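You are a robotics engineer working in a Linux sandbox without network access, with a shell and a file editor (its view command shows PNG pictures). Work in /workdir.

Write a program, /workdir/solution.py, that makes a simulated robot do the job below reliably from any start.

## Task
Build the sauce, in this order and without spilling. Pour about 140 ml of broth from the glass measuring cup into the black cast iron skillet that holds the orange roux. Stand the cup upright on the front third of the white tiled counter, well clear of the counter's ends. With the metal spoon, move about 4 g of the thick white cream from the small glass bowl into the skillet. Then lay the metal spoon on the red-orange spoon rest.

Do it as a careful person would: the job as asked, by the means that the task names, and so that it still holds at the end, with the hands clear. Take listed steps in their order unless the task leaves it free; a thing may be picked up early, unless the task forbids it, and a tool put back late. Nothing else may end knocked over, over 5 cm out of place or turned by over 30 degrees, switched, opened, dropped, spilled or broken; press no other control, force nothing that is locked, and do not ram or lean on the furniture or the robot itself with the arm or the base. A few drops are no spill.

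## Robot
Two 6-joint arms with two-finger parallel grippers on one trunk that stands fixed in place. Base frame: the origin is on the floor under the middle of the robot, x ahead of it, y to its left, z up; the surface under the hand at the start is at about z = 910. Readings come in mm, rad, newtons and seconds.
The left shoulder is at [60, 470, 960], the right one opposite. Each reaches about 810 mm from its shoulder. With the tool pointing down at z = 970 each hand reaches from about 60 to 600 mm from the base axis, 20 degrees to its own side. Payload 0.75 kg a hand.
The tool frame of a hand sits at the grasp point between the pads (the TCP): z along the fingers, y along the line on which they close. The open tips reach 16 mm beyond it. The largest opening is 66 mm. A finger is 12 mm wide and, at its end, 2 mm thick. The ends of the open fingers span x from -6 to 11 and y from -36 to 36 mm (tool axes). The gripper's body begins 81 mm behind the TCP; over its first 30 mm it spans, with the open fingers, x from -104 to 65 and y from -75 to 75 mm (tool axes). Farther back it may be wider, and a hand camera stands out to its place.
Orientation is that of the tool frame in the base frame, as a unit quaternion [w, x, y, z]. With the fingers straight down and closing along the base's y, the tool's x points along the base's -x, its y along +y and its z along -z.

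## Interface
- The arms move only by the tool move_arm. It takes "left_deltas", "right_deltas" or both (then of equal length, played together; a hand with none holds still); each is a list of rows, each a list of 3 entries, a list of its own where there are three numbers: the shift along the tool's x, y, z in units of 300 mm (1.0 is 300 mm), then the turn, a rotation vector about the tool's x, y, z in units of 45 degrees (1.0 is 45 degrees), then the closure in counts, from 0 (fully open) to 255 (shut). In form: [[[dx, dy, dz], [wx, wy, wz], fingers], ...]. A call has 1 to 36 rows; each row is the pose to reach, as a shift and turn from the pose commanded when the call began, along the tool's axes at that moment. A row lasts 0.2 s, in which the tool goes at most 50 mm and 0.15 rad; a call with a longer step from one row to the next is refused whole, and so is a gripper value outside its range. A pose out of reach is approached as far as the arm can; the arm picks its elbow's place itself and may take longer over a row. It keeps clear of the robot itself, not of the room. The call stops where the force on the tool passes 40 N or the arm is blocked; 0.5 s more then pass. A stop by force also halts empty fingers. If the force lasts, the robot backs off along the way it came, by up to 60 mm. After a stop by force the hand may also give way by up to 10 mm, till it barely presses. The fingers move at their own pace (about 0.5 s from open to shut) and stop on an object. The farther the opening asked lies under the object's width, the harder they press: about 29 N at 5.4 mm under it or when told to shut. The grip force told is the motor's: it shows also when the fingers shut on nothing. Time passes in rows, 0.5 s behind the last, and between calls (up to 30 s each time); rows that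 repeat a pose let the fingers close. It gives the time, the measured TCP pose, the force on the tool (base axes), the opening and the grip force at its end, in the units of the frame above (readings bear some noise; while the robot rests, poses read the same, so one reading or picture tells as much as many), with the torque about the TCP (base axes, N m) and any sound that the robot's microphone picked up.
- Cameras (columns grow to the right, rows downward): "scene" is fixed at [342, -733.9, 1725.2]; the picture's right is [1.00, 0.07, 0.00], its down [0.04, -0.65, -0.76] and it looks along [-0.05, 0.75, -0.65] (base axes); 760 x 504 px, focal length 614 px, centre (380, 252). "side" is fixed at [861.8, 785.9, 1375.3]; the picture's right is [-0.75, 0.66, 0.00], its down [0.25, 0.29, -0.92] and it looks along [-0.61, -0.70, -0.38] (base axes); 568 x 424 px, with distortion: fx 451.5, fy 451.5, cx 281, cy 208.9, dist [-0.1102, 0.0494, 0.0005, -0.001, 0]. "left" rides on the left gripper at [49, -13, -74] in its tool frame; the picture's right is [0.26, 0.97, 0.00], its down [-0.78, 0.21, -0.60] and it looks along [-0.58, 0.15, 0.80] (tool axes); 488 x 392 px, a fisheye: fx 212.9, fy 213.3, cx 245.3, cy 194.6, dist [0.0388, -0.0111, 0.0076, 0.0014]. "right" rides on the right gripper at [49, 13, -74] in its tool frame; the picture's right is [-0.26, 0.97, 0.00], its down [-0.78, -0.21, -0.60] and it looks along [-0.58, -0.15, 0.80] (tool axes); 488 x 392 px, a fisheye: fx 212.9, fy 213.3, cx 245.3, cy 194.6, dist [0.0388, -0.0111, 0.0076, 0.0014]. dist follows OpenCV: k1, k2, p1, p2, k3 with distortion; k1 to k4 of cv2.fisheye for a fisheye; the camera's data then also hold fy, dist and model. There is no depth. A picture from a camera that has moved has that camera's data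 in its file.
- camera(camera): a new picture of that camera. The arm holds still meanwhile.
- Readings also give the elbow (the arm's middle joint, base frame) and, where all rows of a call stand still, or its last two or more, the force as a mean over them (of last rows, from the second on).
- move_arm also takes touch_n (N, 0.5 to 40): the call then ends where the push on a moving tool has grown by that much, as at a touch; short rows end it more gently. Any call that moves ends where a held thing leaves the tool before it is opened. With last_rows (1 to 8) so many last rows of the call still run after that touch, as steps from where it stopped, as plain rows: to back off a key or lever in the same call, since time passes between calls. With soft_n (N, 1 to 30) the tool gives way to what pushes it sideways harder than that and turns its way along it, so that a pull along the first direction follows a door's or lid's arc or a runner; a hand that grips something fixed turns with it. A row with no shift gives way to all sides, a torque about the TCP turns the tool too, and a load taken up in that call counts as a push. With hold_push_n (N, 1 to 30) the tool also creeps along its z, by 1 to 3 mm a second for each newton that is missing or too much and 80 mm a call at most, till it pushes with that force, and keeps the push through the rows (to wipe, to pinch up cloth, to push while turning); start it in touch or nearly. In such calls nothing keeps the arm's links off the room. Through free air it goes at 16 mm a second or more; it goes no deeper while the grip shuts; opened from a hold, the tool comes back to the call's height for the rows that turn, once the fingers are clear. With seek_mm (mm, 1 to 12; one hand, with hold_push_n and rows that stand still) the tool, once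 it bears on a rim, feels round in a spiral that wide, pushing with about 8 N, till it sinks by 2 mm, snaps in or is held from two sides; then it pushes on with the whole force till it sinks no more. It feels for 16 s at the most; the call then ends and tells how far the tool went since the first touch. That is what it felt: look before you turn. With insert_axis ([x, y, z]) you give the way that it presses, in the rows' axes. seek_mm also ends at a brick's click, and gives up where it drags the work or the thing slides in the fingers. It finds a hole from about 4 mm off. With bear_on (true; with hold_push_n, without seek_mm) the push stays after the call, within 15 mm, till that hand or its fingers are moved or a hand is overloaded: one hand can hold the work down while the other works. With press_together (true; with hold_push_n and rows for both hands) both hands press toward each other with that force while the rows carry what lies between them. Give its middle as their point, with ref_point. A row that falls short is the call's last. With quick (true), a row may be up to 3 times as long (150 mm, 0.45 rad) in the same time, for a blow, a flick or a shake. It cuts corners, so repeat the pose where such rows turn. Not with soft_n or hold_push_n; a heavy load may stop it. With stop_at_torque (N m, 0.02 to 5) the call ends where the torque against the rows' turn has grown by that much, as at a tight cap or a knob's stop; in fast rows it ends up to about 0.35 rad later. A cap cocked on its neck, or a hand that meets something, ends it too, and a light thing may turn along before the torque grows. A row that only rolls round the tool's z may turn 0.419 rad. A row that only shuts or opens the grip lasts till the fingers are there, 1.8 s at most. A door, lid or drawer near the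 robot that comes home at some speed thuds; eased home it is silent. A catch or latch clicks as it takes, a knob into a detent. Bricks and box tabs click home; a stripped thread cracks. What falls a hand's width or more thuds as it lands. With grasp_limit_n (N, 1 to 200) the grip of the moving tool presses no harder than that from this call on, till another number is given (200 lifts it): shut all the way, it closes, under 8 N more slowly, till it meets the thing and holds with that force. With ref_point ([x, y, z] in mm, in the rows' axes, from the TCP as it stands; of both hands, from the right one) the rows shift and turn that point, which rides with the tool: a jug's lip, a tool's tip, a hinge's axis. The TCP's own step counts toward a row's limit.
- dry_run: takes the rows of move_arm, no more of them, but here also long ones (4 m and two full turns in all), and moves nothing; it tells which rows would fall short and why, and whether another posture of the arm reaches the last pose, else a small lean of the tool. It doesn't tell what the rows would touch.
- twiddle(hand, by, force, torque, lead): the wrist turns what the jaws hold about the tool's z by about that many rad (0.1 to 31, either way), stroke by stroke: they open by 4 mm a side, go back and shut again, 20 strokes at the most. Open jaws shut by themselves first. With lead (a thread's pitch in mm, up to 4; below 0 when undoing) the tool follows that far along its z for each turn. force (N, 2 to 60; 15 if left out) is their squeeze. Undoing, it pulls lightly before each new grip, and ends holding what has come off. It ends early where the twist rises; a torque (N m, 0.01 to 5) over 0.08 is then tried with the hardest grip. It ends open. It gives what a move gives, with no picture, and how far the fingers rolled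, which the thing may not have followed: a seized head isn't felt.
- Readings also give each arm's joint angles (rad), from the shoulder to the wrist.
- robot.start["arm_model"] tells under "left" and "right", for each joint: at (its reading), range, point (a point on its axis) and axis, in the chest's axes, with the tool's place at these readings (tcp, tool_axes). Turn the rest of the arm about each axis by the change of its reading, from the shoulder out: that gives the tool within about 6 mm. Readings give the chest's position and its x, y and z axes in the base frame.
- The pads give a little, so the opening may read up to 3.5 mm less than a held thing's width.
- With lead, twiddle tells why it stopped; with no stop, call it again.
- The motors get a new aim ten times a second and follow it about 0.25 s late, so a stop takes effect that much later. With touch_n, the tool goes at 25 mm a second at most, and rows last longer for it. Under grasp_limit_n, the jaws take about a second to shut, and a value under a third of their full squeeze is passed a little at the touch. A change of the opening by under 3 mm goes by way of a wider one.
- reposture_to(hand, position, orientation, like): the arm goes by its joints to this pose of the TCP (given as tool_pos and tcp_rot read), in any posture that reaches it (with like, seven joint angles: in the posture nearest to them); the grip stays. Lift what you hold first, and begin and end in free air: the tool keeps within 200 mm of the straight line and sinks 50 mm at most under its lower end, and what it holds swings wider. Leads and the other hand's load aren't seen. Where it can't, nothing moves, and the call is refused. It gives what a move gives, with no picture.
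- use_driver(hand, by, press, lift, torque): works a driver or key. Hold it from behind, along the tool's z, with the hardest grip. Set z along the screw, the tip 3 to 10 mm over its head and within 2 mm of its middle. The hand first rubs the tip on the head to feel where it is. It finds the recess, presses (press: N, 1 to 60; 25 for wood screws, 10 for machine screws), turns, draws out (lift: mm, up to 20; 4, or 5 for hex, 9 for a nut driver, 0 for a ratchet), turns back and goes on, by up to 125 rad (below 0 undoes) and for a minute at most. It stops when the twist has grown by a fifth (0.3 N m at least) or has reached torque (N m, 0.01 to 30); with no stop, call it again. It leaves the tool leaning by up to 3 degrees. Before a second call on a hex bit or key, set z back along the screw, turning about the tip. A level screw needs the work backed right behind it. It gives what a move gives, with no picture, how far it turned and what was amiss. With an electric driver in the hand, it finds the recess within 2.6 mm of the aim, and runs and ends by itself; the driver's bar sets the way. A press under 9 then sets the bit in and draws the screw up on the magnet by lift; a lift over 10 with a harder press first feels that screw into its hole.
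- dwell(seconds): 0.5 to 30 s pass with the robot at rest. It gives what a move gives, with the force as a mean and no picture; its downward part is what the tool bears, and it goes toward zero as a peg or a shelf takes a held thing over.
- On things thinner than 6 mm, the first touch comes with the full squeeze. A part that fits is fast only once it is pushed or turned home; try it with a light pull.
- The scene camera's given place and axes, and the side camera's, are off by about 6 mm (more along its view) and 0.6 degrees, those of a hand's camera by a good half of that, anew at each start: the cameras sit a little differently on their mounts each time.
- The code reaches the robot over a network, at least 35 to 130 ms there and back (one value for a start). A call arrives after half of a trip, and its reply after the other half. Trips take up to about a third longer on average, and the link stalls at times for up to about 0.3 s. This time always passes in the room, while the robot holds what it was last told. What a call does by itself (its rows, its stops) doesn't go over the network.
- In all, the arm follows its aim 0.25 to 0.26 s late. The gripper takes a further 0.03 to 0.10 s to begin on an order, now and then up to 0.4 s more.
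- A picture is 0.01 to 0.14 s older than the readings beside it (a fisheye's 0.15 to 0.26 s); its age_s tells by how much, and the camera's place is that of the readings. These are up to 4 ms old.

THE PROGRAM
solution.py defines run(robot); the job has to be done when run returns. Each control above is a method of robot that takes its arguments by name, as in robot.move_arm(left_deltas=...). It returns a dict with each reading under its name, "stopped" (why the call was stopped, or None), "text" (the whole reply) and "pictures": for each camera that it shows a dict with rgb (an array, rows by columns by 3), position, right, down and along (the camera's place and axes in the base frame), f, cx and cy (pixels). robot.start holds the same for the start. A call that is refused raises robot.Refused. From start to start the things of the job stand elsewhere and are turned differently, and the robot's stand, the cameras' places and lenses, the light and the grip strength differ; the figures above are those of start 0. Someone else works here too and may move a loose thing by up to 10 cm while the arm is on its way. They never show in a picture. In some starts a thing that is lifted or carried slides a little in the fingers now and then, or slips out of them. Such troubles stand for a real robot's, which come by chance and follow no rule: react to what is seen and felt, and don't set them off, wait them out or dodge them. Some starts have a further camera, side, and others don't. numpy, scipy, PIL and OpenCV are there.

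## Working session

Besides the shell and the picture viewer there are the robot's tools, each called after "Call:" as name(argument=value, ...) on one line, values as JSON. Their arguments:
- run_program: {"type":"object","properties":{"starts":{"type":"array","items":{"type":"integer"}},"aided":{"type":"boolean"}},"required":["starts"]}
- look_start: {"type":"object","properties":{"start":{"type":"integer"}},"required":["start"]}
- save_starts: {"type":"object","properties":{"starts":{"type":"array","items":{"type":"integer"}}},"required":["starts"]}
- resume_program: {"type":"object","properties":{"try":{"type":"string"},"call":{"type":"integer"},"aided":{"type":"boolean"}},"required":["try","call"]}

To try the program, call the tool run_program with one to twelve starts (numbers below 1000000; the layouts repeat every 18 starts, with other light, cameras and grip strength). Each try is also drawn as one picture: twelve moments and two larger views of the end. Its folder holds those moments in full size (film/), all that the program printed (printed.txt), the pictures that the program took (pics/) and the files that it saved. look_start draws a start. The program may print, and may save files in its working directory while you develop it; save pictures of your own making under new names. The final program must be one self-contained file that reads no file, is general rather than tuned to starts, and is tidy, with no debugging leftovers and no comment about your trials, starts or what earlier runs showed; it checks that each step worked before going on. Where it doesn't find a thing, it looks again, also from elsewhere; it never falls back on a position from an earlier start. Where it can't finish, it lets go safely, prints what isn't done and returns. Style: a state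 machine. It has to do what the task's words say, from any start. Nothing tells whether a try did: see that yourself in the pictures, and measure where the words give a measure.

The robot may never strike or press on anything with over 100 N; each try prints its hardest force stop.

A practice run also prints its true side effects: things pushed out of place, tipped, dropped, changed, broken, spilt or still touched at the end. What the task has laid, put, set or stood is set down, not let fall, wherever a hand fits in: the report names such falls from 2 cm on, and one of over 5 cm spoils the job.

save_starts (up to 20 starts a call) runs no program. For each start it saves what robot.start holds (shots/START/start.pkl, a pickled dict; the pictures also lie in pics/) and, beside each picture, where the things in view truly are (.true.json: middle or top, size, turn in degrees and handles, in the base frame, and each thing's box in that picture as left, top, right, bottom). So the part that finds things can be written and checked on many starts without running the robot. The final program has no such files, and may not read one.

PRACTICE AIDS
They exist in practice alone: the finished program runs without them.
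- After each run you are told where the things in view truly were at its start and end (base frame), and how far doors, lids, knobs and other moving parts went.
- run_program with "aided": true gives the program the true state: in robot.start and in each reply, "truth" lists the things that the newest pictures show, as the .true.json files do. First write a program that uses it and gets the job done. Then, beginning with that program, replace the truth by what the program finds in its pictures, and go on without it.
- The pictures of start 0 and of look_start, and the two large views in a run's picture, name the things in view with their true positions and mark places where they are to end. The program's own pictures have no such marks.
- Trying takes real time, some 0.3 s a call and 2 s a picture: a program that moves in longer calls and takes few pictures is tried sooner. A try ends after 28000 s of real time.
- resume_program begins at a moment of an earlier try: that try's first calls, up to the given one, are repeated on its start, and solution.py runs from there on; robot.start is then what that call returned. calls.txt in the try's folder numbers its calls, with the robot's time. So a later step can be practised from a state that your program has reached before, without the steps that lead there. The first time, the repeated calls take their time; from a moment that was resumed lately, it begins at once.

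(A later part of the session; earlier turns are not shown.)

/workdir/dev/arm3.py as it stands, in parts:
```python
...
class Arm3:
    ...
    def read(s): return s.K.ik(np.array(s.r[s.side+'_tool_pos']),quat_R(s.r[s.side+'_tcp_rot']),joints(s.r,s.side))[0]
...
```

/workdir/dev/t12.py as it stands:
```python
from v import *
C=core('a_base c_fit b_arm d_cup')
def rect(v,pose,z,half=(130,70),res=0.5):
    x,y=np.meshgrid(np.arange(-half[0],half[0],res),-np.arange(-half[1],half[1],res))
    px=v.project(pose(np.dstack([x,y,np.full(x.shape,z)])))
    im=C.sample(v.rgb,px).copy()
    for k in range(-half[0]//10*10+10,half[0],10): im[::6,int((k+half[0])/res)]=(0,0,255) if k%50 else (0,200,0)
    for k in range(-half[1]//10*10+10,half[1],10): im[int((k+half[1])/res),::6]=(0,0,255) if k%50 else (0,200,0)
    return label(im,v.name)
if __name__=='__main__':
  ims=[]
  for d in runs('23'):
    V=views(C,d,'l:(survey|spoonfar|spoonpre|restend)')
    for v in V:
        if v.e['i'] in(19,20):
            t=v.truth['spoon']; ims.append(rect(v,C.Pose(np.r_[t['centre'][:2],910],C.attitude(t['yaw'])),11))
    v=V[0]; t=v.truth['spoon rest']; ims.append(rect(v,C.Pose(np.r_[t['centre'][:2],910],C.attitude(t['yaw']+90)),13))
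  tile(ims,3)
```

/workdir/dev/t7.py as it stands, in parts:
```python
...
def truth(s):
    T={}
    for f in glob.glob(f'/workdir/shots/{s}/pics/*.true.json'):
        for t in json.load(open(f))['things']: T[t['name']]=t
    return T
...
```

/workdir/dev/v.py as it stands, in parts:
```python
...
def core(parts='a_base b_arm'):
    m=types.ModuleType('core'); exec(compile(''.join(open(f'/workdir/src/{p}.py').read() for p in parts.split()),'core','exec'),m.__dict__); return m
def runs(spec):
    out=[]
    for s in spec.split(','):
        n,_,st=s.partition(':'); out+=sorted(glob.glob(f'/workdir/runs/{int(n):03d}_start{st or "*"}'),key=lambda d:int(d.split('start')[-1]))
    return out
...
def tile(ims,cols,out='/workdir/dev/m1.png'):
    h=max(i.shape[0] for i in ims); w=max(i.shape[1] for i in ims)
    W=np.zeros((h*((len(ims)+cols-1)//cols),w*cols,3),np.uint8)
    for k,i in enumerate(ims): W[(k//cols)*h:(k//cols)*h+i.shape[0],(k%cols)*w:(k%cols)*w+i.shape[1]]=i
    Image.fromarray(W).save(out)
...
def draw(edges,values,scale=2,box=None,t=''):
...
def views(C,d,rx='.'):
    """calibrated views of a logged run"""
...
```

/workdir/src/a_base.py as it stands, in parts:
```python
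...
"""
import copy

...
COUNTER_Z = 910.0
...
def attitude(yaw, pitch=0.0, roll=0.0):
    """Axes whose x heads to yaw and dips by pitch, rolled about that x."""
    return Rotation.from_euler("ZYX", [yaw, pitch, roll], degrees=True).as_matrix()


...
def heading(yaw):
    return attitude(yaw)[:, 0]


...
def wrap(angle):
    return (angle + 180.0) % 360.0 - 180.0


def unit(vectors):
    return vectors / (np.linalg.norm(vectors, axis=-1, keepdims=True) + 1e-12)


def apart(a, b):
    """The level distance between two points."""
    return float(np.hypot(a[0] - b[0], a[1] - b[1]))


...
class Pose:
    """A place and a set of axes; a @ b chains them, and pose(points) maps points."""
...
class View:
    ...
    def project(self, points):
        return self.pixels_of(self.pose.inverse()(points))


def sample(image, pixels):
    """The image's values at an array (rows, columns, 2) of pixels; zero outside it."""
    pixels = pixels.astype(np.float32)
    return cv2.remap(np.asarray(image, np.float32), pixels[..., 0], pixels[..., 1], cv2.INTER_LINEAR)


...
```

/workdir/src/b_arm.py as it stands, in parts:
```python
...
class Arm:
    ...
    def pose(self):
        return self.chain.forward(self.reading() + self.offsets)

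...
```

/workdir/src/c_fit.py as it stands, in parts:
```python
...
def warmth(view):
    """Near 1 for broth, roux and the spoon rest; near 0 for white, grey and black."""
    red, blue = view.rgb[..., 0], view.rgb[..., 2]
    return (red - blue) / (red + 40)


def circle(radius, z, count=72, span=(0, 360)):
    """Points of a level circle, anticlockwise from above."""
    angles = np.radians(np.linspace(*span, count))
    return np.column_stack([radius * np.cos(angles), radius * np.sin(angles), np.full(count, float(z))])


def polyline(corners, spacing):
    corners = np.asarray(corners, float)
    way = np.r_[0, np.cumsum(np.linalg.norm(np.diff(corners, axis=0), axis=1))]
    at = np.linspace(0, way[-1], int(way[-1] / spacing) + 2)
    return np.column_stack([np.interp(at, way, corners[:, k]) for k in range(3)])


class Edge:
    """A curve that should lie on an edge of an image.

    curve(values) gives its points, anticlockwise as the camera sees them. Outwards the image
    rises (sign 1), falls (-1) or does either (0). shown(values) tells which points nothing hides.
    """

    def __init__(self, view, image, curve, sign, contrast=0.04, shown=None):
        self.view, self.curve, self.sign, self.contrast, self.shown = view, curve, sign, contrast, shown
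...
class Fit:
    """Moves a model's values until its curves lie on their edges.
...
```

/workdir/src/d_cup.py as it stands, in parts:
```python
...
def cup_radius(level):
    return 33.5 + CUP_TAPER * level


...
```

View /workdir/dev/m1.png

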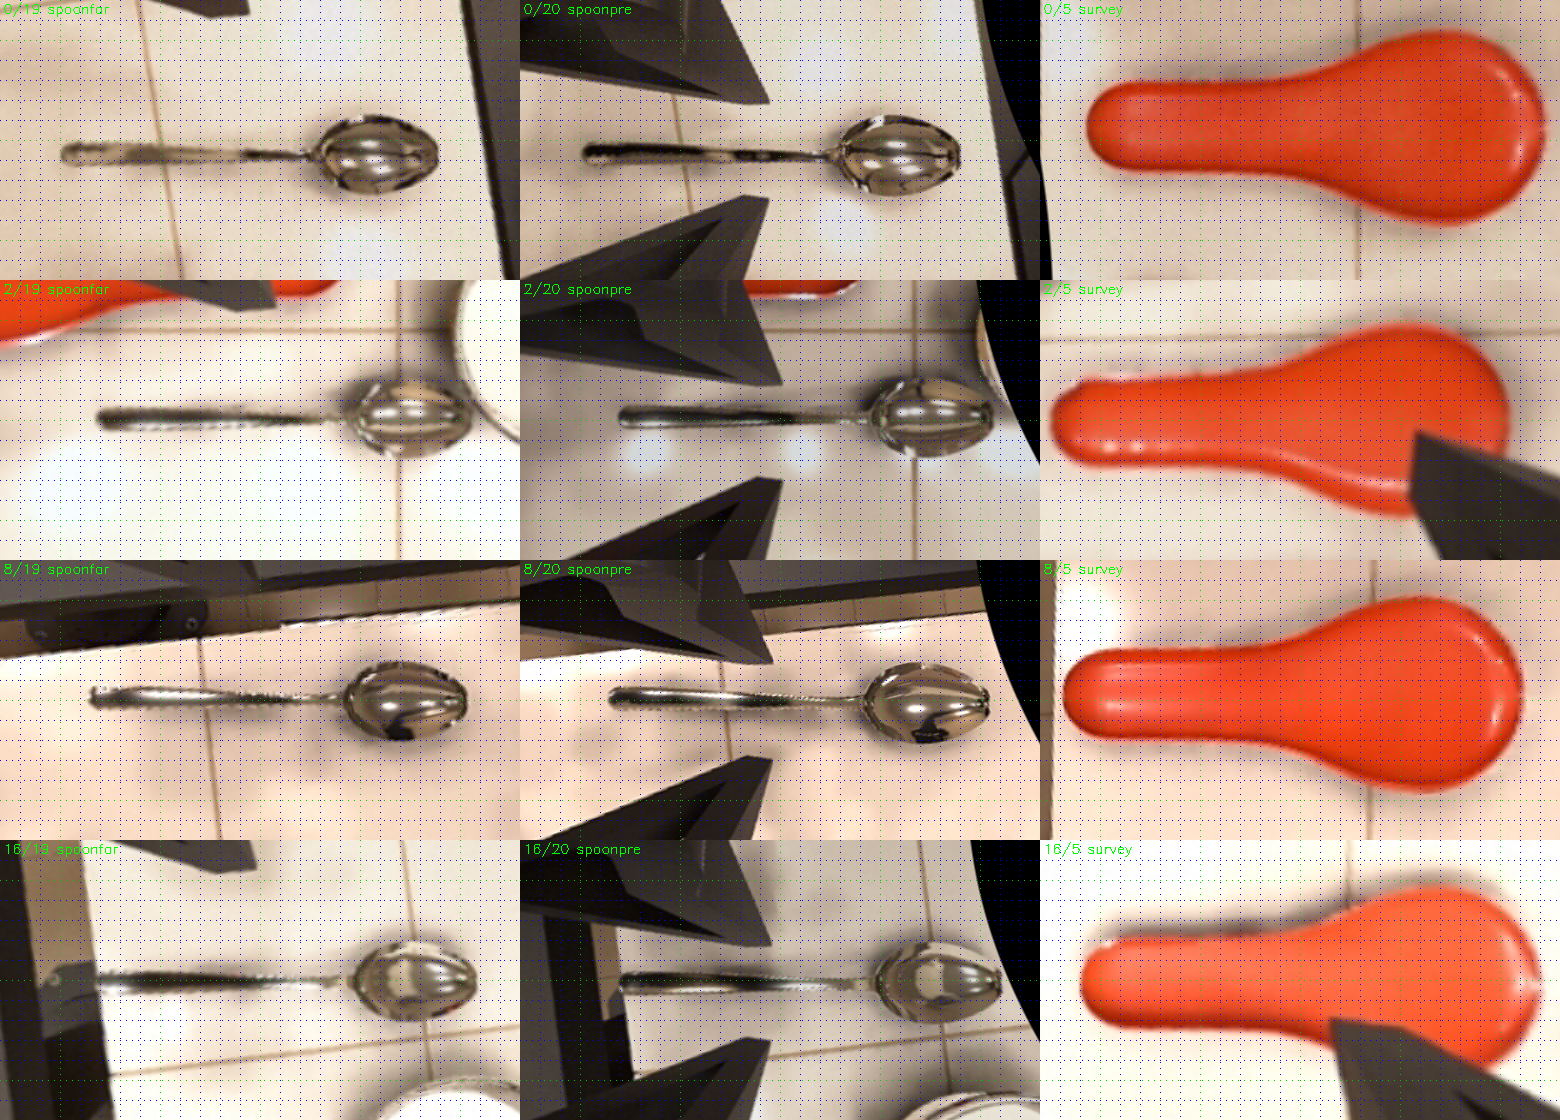

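```bash
cd /workdir/dev; cat > t13.py <<'E'
from t12 import *
ims=[]
for d in runs('23'):
    V={v.e['i']:v for v in views(C,d,'survey|cuptop|cupfar|cuppre')}
    for i in(1,3,10,11,12):
        v=V[i]; t=v.truth['measuring cup']; y=t['yaw']+180
        ims.append(rect(v,C.Pose(np.r_[t['centre'][:2],910]+8*C.heading(y),C.attitude(y)),96,(90,70)))
tile(ims,5)
ims=[]
for d in runs('23'):
    V={v.e['i']:v for v in views(C,d,'survey|bowlfar|bowlpre|tipup')}
    for i in(5,6,8,23,24):
        v=V[i]; t=v.truth['prep bowl']
        ims.append(rect(v,C.Pose(np.r_[t['centre'][:2],910],C.attitude(0)),43,(80,70)))
tile(ims,5,'m2.png')
E
python t13.py
```

```text
(no output)
```

View /workdir/dev/m1.png

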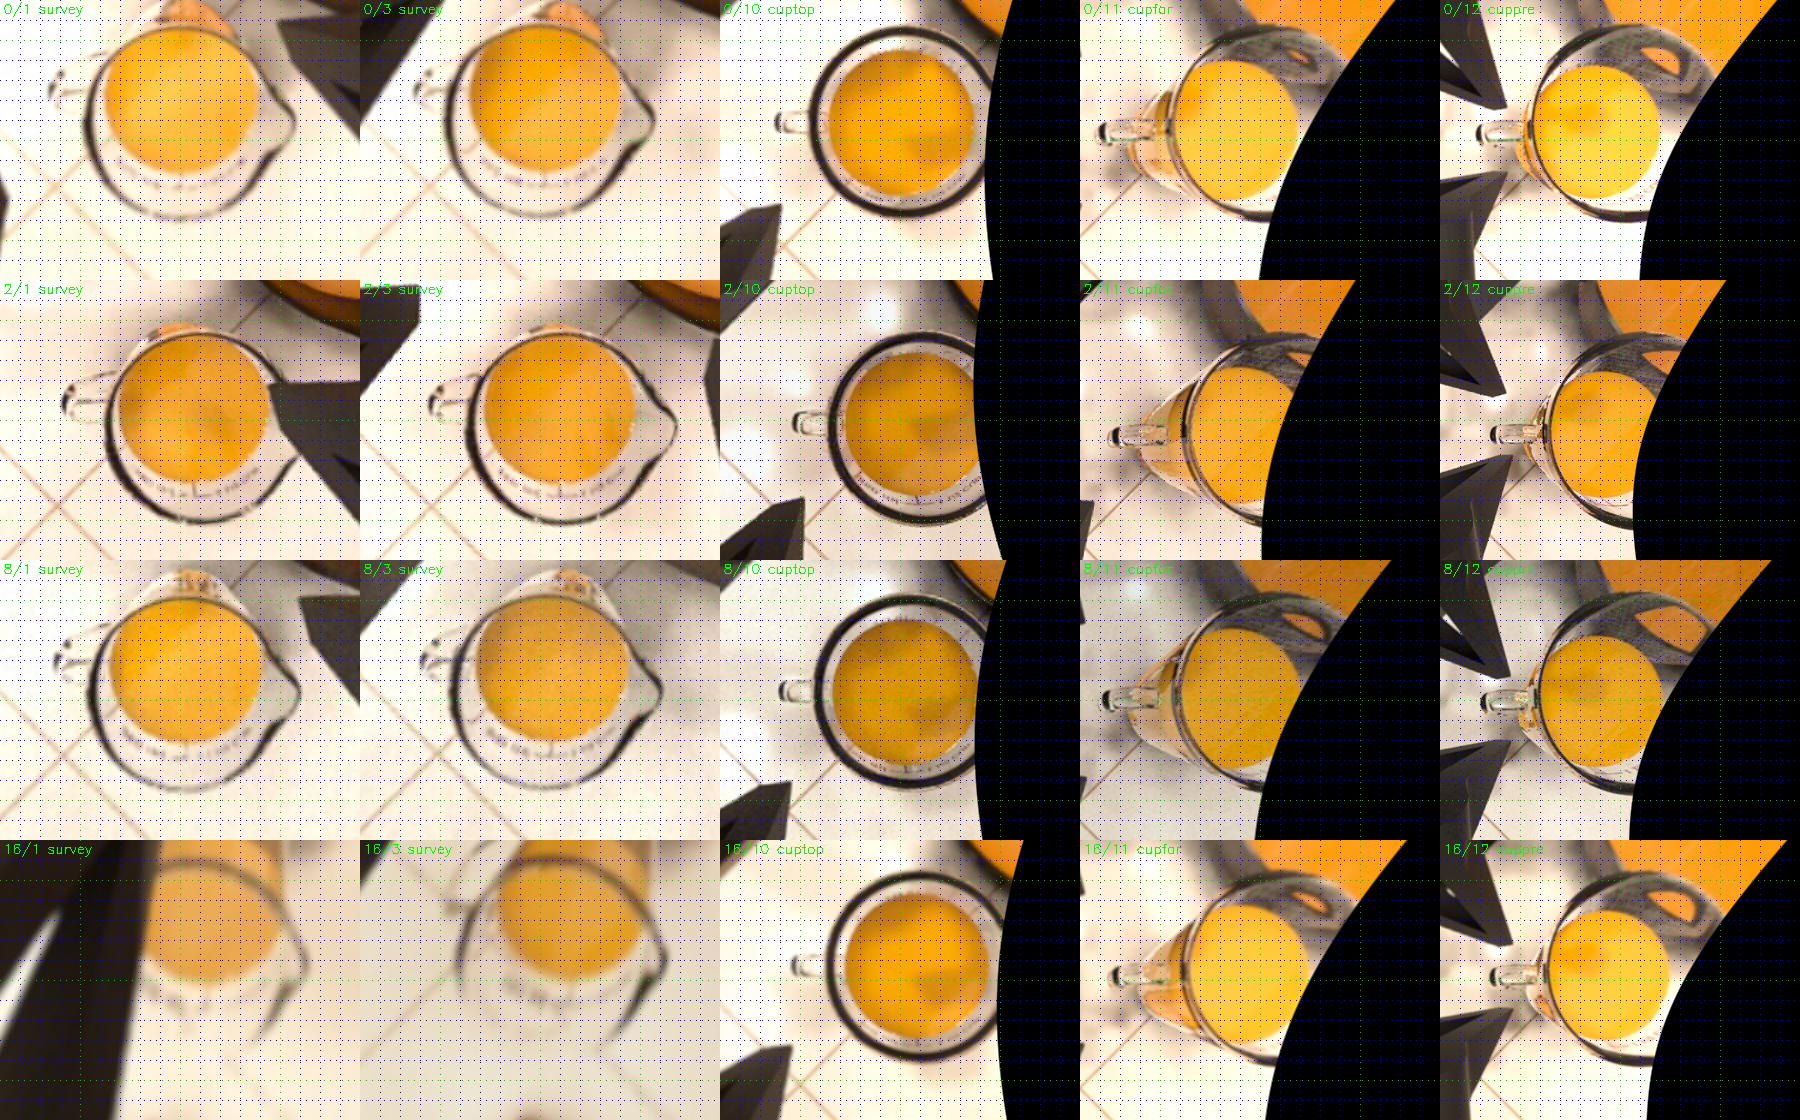

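View /workdir/dev/m2.png

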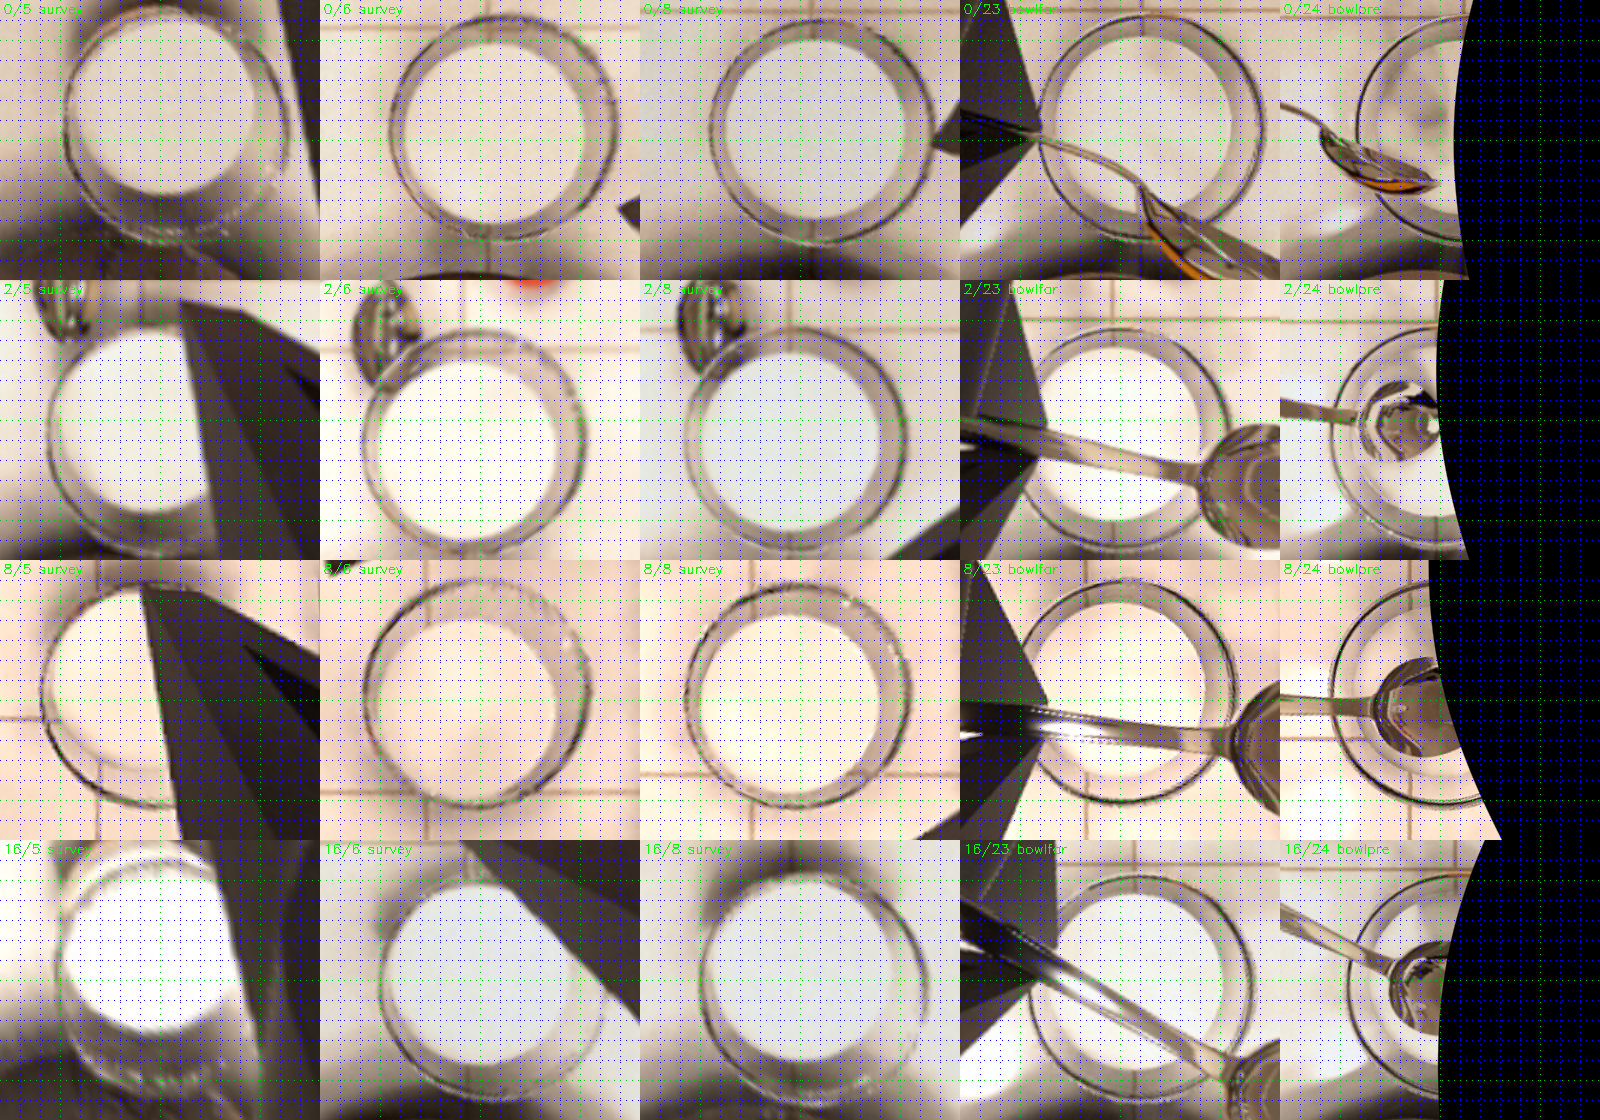

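```bash
cd /workdir; python - <<'E'
import re
p='src/c_fit.py'; s=open(p).read()
s=s.replace('''def circle(radius''','''def yellowness(view):
    """Near 1 for broth and roux, near 0 for the spoon rest and for white."""
    green, blue = view.rgb[..., 1], view.rgb[..., 2]
    return np.clip((green - blue) / (green + 40) - 0.2, 0, 1) * 1.6


def redness(view):
    """Near 1 for the spoon rest, near 0 for broth and for white."""
    red, green = view.rgb[..., 0], view.rgb[..., 1]
    return np.clip((red - green) / (red + 40) - 0.15, 0, 1) * 2


def circle(radius''')
s=s.replace('''class Edge:''','''def mirrored(profile, spacing):
    """The outline, anticlockwise from above, given by rows of x, half width and height."""
    half = np.array(profile, float)
    return polyline(np.vstack([half * [1, -1, 1], half[-2::-1]]), spacing)


class Edge:''')
open(p,'w').write(s)
E
cat > src/e_find.py <<'E'


# ---------------------------------------------------------------- finding things on the counter

class Outline(NamedTuple):
    """A closed curve of a thing, and how it shows: see Edge."""
    points: np.ndarray
    image: Callable
    sign: int
    contrast: float


def standing(x, y, yaw=0.0, lift=0.0):
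    return Pose([x, y, COUNTER_Z + lift], attitude(yaw))


def top_view(view, image, xs, ys, height):
    """An image as it lies on a level plane, with rows along y, and where the camera sees that plane well."""
    x, y = np.meshgrid(xs, ys)
    points = np.dstack([x, y, np.full(x.shape, COUNTER_Z + height)])
    pixels, rays = view.project(points), unit(view.pose.pos - points)
    return sample(image, pixels), (sample(view.clear, pixels) > 0.99) & (rays[..., 2] > 0.55)


class Shape:
    """A thing that stands on the counter, known by its outlines."""

    CELL = 2.0

    def __init__(self, name, outlines, turns=False):
        self.name, self.outlines, self.turns = name, outlines, turns
        self.radius = max(np.linalg.norm(outline.points[:, :2], axis=1).max() for outline in outlines)

    def edges(self, view, pose_of):
        return [Edge(view, outline.image(view), lambda values, points=outline.points: pose_of(values)(points),
                     outline.sign, outline.contrast) for outline in self.outlines]

    def match(self, view, middle, reach, yaws):
        """The pose near a point at which the outlines run along the most edges, and that share."""
        rim = int(self.radius / self.CELL) + 2
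        cells = np.arange(-int(reach / self.CELL) - rim, int(reach / self.CELL) + rim + 1) * self.CELL
        layers = []
        for outline in self.outlines:
            image = cv2.GaussianBlur(outline.image(view), (0, 0), 0.7)
            flat, seen = top_view(view, image, middle[0] + cells, middle[1] + cells, outline.points[:, 2].mean())
            seen = cv2.erode(seen.astype(np.float32), np.ones((3, 3)))
            slope = (cv2.Sobel(flat, -1, 1, 0) + 1j * cv2.Sobel(flat, -1, 0, 1)) * seen / (4 * outline.contrast)
            slope = slope / np.sqrt(np.abs(slope) ** 2 + 1)
            slope = slope * outline.sign if outline.sign else slope ** 2
            layers.append([cv2.GaussianBlur(part, (0, 0), 0.7) for part in (slope.real, slope.imag, seen)])
        best = -1.0, None
        for yaw in yaws:
            along = shown = 0
            for outline, layer in zip(self.outlines, layers):
                points = outline.points[:, :2] @ [1, 1j] * np.exp(1j * np.radians(yaw)) / self.CELL
                normals = np.exp(1j * np.angle(-1j * np.diff(points)) * (1 if outline.sign else 2))
                spots = np.round((points[1:] + points[:-1]) / 2) + rim * (1 + 1j)
                kernels = np.zeros((2 * rim + 1, 2 * rim + 1, 3), np.float32)
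                np.add.at(kernels, (spots.imag.astype(int), spots.real.astype(int)),
                          np.column_stack([normals.real, normals.imag, np.abs(normals)]) / len(spots))
                sums = [cv2.matchTemplate(layer[k], kernels[..., k], cv2.TM_CCORR) for k in range(3)]
                along, shown = along + sums[0] + sums[1], shown + sums[2]
            scores = along / (0.6 * shown + 0.4 * len(layers))
            row, column = np.unravel_index(scores.argmax(), scores.shape)
            if scores[row, column] > best[0]:
                best = scores[row, column], standing(middle[0] + cells[rim + column], middle[1] + cells[rim + row], yaw)
        return best

    def fit(self, view, guess):
        def pose_of(values):
            return standing(guess.pos[0] + values[0], guess.pos[1] + values[1], guess.yaw + values[2], values[3])

        fit = Fit(self.edges(view, pose_of), np.zeros(4), [5, 5, 4 if self.turns else 0.01, 2], (5, 4, 3, 2, 2))
        return fit, pose_of(fit.values)


SPOON_PROFILE = [(-94.5, 0, 3), (-93, 3.5, 3), (-88, 5.3, 3.5), (-70, 5.3, 5), (-40, 4.5, 8), (0, 3.2, 13),
                 (20, 2.5, 16), (31, 2.8, 16), (35, 7, 15), (40, 13, 14.5), (46, 17, 14), (53, 19, 13.5),
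                 (60, 19.6, 13), (68, 19, 12.5), (76, 16.8, 12), (84, 13, 11), (90, 8.5, 10.5), (93.5, 4, 10),
                 (94.5, 0, 10)]
REST_PROFILE = [(x, half, 12) for x, half in [
    (-115, 0), (-113, 9), (-107, 17), (-98, 21.5), (-90, 22), (-40, 23), (-15, 24), (0, 27), (15, 33), (30, 40.5),
    (45, 46), (65, 49), (82, 46.5), (97, 38), (108, 25), (114, 10), (115, 0)]]

SPOON = Shape("spoon", [Outline(mirrored(SPOON_PROFILE[:7], 5), brightness, 0, 0.06),
                        Outline(mirrored([(33, 0, 15)] + SPOON_PROFILE[8:], 3), brightness, 1, 0.06)], turns=True)
REST = Shape("spoon rest", [Outline(mirrored(REST_PROFILE, 6), redness, -1, 0.15)], turns=True)
BOWL = Shape("bowl of cream", [Outline(circle(44.5, 29), brightness, -1, 0.02),
                               Outline(circle(56.5, 43), brightness, 1, 0.03)])
PAN = Shape("skillet", [Outline(circle(105, 18), warmth, -1, 0.08), Outline(circle(127, 49), brightness, 1, 0.08)])
E
sed -i 's/^import copy$/import copy\nfrom typing import Callable, NamedTuple/' src/a_base.py
cat > dev/t14.py <<'E'
from v import *
import time
C=core('a_base c_fit e_find b_arm d_cup')
CUP=C.Shape('cup',[C.Outline(C.circle(C.cup_radius(70),70),C.yellowness,-1,0.15),C.Outline(C.circle(47.8,96.8),C.brightness,1,0.08)])
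def tp(v,n):
    t=v.truth[n]; c=np.array(t['centre'][:2]); y=t['yaw']
    if n=='measuring cup': y+=180; c=c+8*C.heading(y)[:2]
    if n=='cast iron skillet': c=c-66*C.heading(y)[:2]
    if n=='spoon rest': y+=90
    return c,y
S={'spoon':C.SPOON,'spoon rest':C.REST,'prep bowl':C.BOWL,'cast iron skillet':C.PAN,'measuring cup':CUP}
if __name__=='__main__':
  for n in sys.argv[1].split(','):
    n=[k for k in S if k.endswith(n)][0]; sh=S[n]
    for d in runs('23'):
        for v in views(C,d,sys.argv[2]):
            t=time.time(); sc,p=sh.match(v,v.pose.pos,260,range(0,360,4) if sh.turns else [0]); t=time.time()-t
            f,q=sh.fit(v,p); c,y=tp(v,n)
            print(f"{n:12s} {v.name:14s} {'OK ' if C.apart(q.pos,c)<20 else '-- '} score {sc:.2f} err {np.round(q.pos[:2]-c,1)} z {q.pos[2]-910:.1f} yaw {C.wrap(q.yaw-y) if sh.turns else 0:.1f} sup {np.round(f.support,2)} seen {np.round(f.seen,2)} t {t:.1f}")
E
cd dev; python t14.py spoon,bowl 'l:(survey|spoonfar|spoonpre|restend)'
```

```text
spoon        0/5 survey     OK  score 0.67 err [6.5 6.6] z 0.3 yaw 0.5 sup [0.87 0.81] seen [0.92 1.  ] t 0.9
spoon        0/6 survey     OK  score 0.71 err [9.6 7.2] z 0.8 yaw -0.2 sup [0.95 0.94] seen [0.92 1.  ] t 0.9
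spoon        0/7 survey     OK  score 0.73 err [11.7  7.3] z 0.7 yaw -0.2 sup [1.   0.94] seen [1. 1.] t 0.9
spoon        0/8 survey     --  score 0.52 err [ -14.2 -254.2] z -0.1 yaw -143.9 sup [0.48 0.24] seen [0.83 1.  ] t 0.8
spoon        0/9 survey     OK  score 0.65 err [9.  9.4] z 0.7 yaw 0.2 sup [0.63 0.96] seen [1. 1.] t 0.8
spoon        0/19 spoonfar  OK  score 0.73 err [6.1 6.5] z 1.5 yaw 0.4 sup [0.88 0.77] seen [1. 1.] t 0.9
spoon        0/20 spoonpre  OK  score 0.73 err [5.  6.7] z 1.5 yaw 0.0 sup [0.87 0.79] seen [1. 1.] t 0.9
spoon        0/28 restend   OK  score 0.61 err [13.7  6.2] z 1.1 yaw -0.8 sup [0.49 0.69] seen [1. 1.] t 0.8
spoon        2/5 survey     OK  score 0.65 err [ -0.2 -10.8] z 0.3 yaw -0.1 sup [0.88 0.66] seen [1. 1.] t 0.8
spoon        2/6 survey     OK  score 0.58 err [ -2.7 -11.8] z -0.5 yaw 0.1 sup [0.   0.87] seen [0. 1.] t 0.8
spoon        2/7 survey     OK  score 0.76 err [ -2.3 -12. ] z -0.4 yaw 1.0 sup [0.92 0.81] seen [1. 1.] t 0.8
spoon        2/8 survey     OK  score 0.74 err [ -2.3 -10.3] z 0.5 yaw 0.3 sup [0.96 0.73] seen [1. 1.] t 0.8
spoon        2/9 survey     OK  score 0.65 err [ -1.4 -15. ] z -0.1 yaw 1.4 sup [0.83 0.52] seen [0.98 1.  ] t 0.8
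spoon        2/19 spoonfar  OK  score 0.71 err [ 2.8 -6.9] z -0.2 yaw 2.1 sup [0.44 0.49] seen [1. 1.] t 0.9
spoon        2/20 spoonpre  OK  score 0.59 err [ 1.4 -9.2] z 1.3 yaw 1.2 sup [0.76 0.16] seen [1. 1.] t 0.8
spoon        2/28 restend   OK  score 0.67 err [ 0.7 -6.8] z 0.1 yaw -1.2 sup [0.59 0.58] seen [1. 1.] t 0.8
spoon        8/5 survey     OK  score 0.67 err [-2.4  3.5] z 0.7 yaw 0.4 sup [0.85 0.81] seen [1. 1.] t 0.8
spoon        8/6 survey     OK  score 0.78 err [-2.5  4.4] z 0.8 yaw -0.3 sup [0.88 0.79] seen [1. 1.] t 0.8
spoon        8/7 survey     OK  score 0.74 err [-2.4  5.8] z 1.4 yaw -1.5 sup [0.73 0.86] seen [0.48 1.  ] t 0.8
spoon        8/8 survey     --  score 0.53 err [  74.1 -195.1] z -0.1 yaw -58.1 sup [0.52 0.23] seen [1. 1.] t 0.9
spoon        8/9 survey     OK  score 0.74 err [-2.9  6.6] z -0.4 yaw -0.8 sup [0.79 0.87] seen [1.   0.98] t 0.9
spoon        8/19 spoonfar  OK  score 0.73 err [-0.2  7.3] z 2.3 yaw -0.8 sup [0.81 0.8 ] seen [1. 1.] t 0.9
spoon        8/20 spoonpre  OK  score 0.63 err [1.4 6.3] z 2.0 yaw 0.2 sup [0.58 0.78] seen [1. 1.] t 0.9
spoon        8/28 restend   OK  score 0.77 err [1.  2.3] z 0.3 yaw -0.9 sup [0.65 0.66] seen [1. 1.] t 0.8
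spoon        16/5 survey    --  score 0.55 err [-100.   202.9] z -0.1 yaw 103.5 sup [0.48 0.25] seen [1. 1.] t 0.8
spoon        16/6 survey    OK  score 0.63 err [ 6.8 -2.6] z 0.1 yaw 0.6 sup [0.67 0.7 ] seen [1.   0.32] t 0.8
spoon        16/7 survey    OK  score 0.60 err [ 8.8 -1.7] z 0.5 yaw 0.1 sup [0.63 0.76] seen [1. 1.] t 0.9
spoon        16/8 survey    OK  score 0.51 err [7.8 0.7] z 0.2 yaw -4.5 sup [0.53 0.94] seen [1.   0.62] t 0.8
spoon        16/9 survey    --  score 0.50 err [-48.9 151.9] z -0.1 yaw -173.8 sup [0.61 0.21] seen [1.  0.7] t 0.8
spoon        16/19 spoonfar OK  score 0.68 err [11.7 -2.3] z 2.0 yaw 0.3 sup [0.79 0.61] seen [1. 1.] t 0.8
spoon        16/20 spoonpre OK  score 0.64 err [11.7 -2.8] z 2.2 yaw 0.0 sup [0.61 0.56] seen [1. 1.] t 0.9
spoon        16/28 restend  OK  score 0.72 err [12.2 -1.6] z 0.5 yaw 0.2 sup [0.54 0.56] seen [1. 1.] t 0.9
prep bowl    0/5 survey     OK  score 0.50 err [ 2.8 14.4] z 0.5 yaw 0.0 sup [0.64 0.28] seen [0.76 0.68] t 0.1
prep bowl    0/6 survey     OK  score 0.69 err [10.2  5.7] z 4.0 yaw 0.0 sup [0.21 0.99] seen [1. 1.] t 0.1
prep bowl    0/7 survey     OK  score 0.33 err [7.7 7.4] z 2.6 yaw 0.0 sup [0.41 0.48] seen [1. 1.] t 0.1
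prep bowl    0/8 survey     OK  score 0.67 err [10.3  4.7] z 1.7 yaw 0.0 sup [0.04 0.92] seen [1.   0.93] t 0.1
prep bowl    0/9 survey     OK  score 0.45 err [ 9.6 13.7] z 0.5 yaw 0.0 sup [0.43 0.53] seen [0.79 0.7 ] t 0.1
prep bowl    0/19 spoonfar  --  score 0.36 err [ 39.8 270.2] z 0.1 yaw 0.0 sup [0.53 0.56] seen [0.24 0.48] t 0.1
prep bowl    0/20 spoonpre  OK  score 0.32 err [7.7 1.6] z 0.5 yaw 0.0 sup [0.77 0.67] seen [0.27 0.17] t 0.1
prep bowl    0/28 restend   --  score 0.29 err [-53.4 352.6] z 0.1 yaw 0.0 sup [0.2  0.18] seen [0.66 0.69] t 0.1
prep bowl    2/5 survey     OK  score 0.47 err [-2.6 -6.3] z 0.2 yaw 0.0 sup [0.57 0.63] seen [0.62 0.58] t 0.1
prep bowl    2/6 survey     OK  score 0.73 err [ -4.9 -11.5] z 3.9 yaw 0.0 sup [0.61 0.85] seen [1. 1.] t 0.1
prep bowl    2/7 survey     OK  score 0.46 err [-6.2 -9.8] z 2.0 yaw 0.0 sup [0.58 0.54] seen [0.9  0.86] t 0.1
prep bowl    2/8 survey     OK  score 0.77 err [-2.6 -9.5] z 0.7 yaw 0.0 sup [0.13 0.87] seen [1. 1.] t 0.1
prep bowl    2/9 survey     OK  score 0.59 err [-1.9 -2.4] z 2.1 yaw 0.0 sup [0.48 0.58] seen [0.99 0.89] t 0.1
prep bowl    2/19 spoonfar  OK  score 0.57 err [ 0.4 -3.4] z -0.0 yaw 0.0 sup [0.6  0.24] seen [0.63 0.56] t 0.1
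prep bowl    2/20 spoonpre  --  score 0.27 err [-83. 198.] z -0.3 yaw 0.0 sup [0.24 0.04] seen [0.49 0.37] t 0.1
prep bowl    2/28 restend   OK  score 0.38 err [ 2.  -6.1] z 1.3 yaw 0.0 sup [0.61 0.76] seen [0.69 0.58] t 0.1
prep bowl    8/5 survey     OK  score 0.53 err [-5.1  4.7] z 0.3 yaw 0.0 sup [0.86 0.87] seen [0.51 0.48] t 0.1
prep bowl    8/6 survey     OK  score 0.58 err [-3.9  0.6] z 5.7 yaw 0.0 sup [0.73 0.9 ] seen [1. 1.] t 0.1
prep bowl    8/7 survey     OK  score 0.31 err [-5.1  3.4] z 1.3 yaw 0.0 sup [0.36 0.56] seen [1. 1.] t 0.1
prep bowl    8/8 survey     OK  score 0.72 err [-2.6  1. ] z 3.7 yaw 0.0 sup [0.34 1.  ] seen [1. 1.] t 0.1
prep bowl    8/9 survey     OK  score 0.70 err [-2.5  7.5] z 2.2 yaw 0.0 sup [0.66 0.99] seen [1.   0.92] t 0.1
prep bowl    8/19 spoonfar  OK  score 0.40 err [1.5 7.7] z 2.1 yaw 0.0 sup [0.6  0.51] seen [0.7  0.66] t 0.1
prep bowl    8/20 spoonpre  --  score 0.31 err [-100.    43.6] z 1.6 yaw 0.0 sup [0.2  0.24] seen [1.   0.79] t 0.1
prep bowl    8/28 restend   --  score 0.36 err [-91.7 263.9] z -0.2 yaw 0.0 sup [0.21 0.21] seen [0.63 0.68] t 0.1
prep bowl    16/5 survey    --  score 0.33 err [ 19.2 277.1] z -0.0 yaw 0.0 sup [0.24 0.45] seen [0.65 0.7 ] t 0.1
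prep bowl    16/6 survey    OK  score 0.40 err [3.7 0.1] z 0.2 yaw 0.0 sup [0.5  0.55] seen [0.73 0.59] t 0.1
prep bowl    16/7 survey    OK  score 0.33 err [2.1 3.7] z 0.3 yaw 0.0 sup [0.22 0.52] seen [1.   0.87] t 0.1
prep bowl    16/8 survey    OK  score 0.47 err [4.1 0.4] z 1.9 yaw 0.0 sup [0.37 0.48] seen [1. 1.] t 0.1
prep bowl    16/9 survey    --  score 0.41 err [ 44.6 284.3] z -0.6 yaw 0.0 sup [0.56 0.03] seen [1. 1.] t 0.1
prep bowl    16/19 spoonfar OK  score 0.50 err [7.3 1.9] z 0.5 yaw 0.0 sup [0.37 0.39] seen [1. 1.] t 0.1
prep bowl    16/20 spoonpre OK  score 0.38 err [5.1 4. ] z 0.8 yaw 0.0 sup [0.39 0.3 ] seen [1.   0.69] t 0.1
prep bowl    16/28 restend  --  score 0.30 err [-47.4 346.6] z 0.1 yaw 0.0 sup [0.2  0.29] seen [0.68 0.7 ] t 0.0
```

```bash
cd /workdir/dev; cat > t15.py <<'E'
from t14 import *
def bundle(V,shape,make,p0,sp,reaches=(6,4,3,2,2,2),share=None):
    n=len(p0); edges=[]; start=list(p0); spread=list(sp); groups={}; per=[]
    for v,g in V:
        key=share(v) if share else v.name
        if key not in groups: groups[key]=len(start); start+=[g.pos[0],g.pos[1],g.yaw,0]; spread+=[5,5,3 if shape.turns else .01,1.5]
        k=groups[key]; es=[]
        for j,o in enumerate(shape.outlines):
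            es.append(C.Edge(v,o.image(v),lambda x,j=j,k=k:C.standing(*x[k:k+4])(make(x[:n])[j]),o.sign,o.contrast))
        edges+=es; per.append((v,es,k))
    f=C.Fit(edges,start,spread,reaches); return f,per
def found(n,rx,R='23',least=0.45):
    sh=S[n]; out=[]
    for d in runs(R):
        for v in views(C,d,rx):
            c,y=tp(v,n); sc,p=sh.match(v,c,20,y+np.arange(-4,5,2) if sh.turns else [0])
            if sc>least: out.append((v,sh.fit(v,p)[1]))
    return out
if __name__=='__main__':
    V=found('prep bowl','l:(survey|bowlfar|tipup|bowlpre)')
    f,per=bundle(V,C.BOWL,lambda p:[C.circle(p[0],p[1]),C.circle(p[2],p[3])],[46,29,56.5,43],[3,5,3,3])
    print(f.values[:4]); 
    for i,(v,es,k) in enumerate(per): print(v.name,f.values[k+3].round(1),np.round(f.support[2*i:2*i+2],2))
    tile([draw(es,f.values,1,None,v.name) for v,es,k in per if v.e['i'] in(8,23,24)],4)
    V=found('cast iron skillet','survey|bowlfar|cupover',least=0.35)
    f,per=bundle(V,C.PAN,lambda p:[C.circle(p[0],p[1]),C.circle(p[2],p[3])],[105,18,127,49],[6,10,3,3])
    print(f.values[:4]); 
    for i,(v,es,k) in enumerate(per): print(v.name,f.values[k+3].round(1),np.round(f.support[2*i:2*i+2],2),f.values[k:k+2]-tp(v,'cast iron skillet')[0])
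    tile([draw(es,f.values,1,None,v.name) for v,es,k in per if v.e['i'] in(3,6,16,23)],4,'m2.png')
E
time python t15.py
```

```text
[46.84 29.71 56.77 43.19]
0/5 survey 0.2 [0.8  0.47]
0/6 survey 1.6 [1.   0.97]
0/8 survey 0.2 [1.   0.94]
0/9 survey 0.7 [0.83 0.54]
0/23 bowlfar 0.8 [0.93 0.93]
2/5 survey 0.2 [0.95 0.63]
2/6 survey -0.3 [1.   0.89]
2/7 survey -0.4 [0.9  0.62]
2/8 survey -0.9 [1.   0.86]
2/9 survey -0.1 [0.85 0.62]
2/23 bowlfar -2.4 [0.92 0.81]
2/25 tipup -1.3 [0.88 0.54]
8/5 survey 0.3 [0.61 0.95]
8/6 survey 1.3 [0.93 0.75]
8/8 survey 0.9 [1. 1.]
8/9 survey -0.4 [0.82 0.99]
8/23 bowlfar -0.3 [0.82 0.93]
8/24 bowlpre -1.1 [0.51 0.95]
16/8 survey 1.0 [0.84 0.5 ]
16/23 bowlfar -0.1 [0.88 0.93]
[106.8   15.2  126.27  52.76]
0/1 survey 0.8 [0.48 1.  ] [-13.88  -1.56]
0/3 survey 0.6 [0.45 0.88] [-14.58  -0.29]
0/6 survey 1.2 [0.53 0.83] [9.91 6.84]
0/8 survey 0.3 [0.39 0.24] [10.96 11.64]
0/23 bowlfar 0.3 [0.43 0.6 ] [12.93  7.99]
2/1 survey 0.5 [0.39 0.32] [  3.41 -15.78]
2/3 survey -0.5 [0.48 0.86] [ 3.28 -3.96]
2/6 survey -0.2 [0.56 0.68] [-5.23 -9.46]
2/8 survey -0.5 [0.33 0.71] [-4.6  -7.52]
2/23 bowlfar -1.1 [0.37 0.75] [-2.46 -5.68]
8/1 survey 0.9 [0.64 1.  ] [-9.11 -3.38]
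8/3 survey 1.7 [0.71 0.87] [-8.8  -1.15]
8/6 survey 0.8 [0.62 0.85] [-3.35  4.08]
8/8 survey 0.7 [0.46 0.4 ] [-3.27  7.32]
16/1 survey -0.5 [0.38 0.7 ] [-10.09   5.8 ]
16/2 survey -2.6 [0.52 0.73] [-11.92   2.45]
16/3 survey -1.0 [0.58 0.76] [-10.97   6.45]
16/4 survey -0.4 [0.36 0.39] [-6.44 -5.25]
real	0m10.911s
user	0m11.910s
sys	0m0.363s
```

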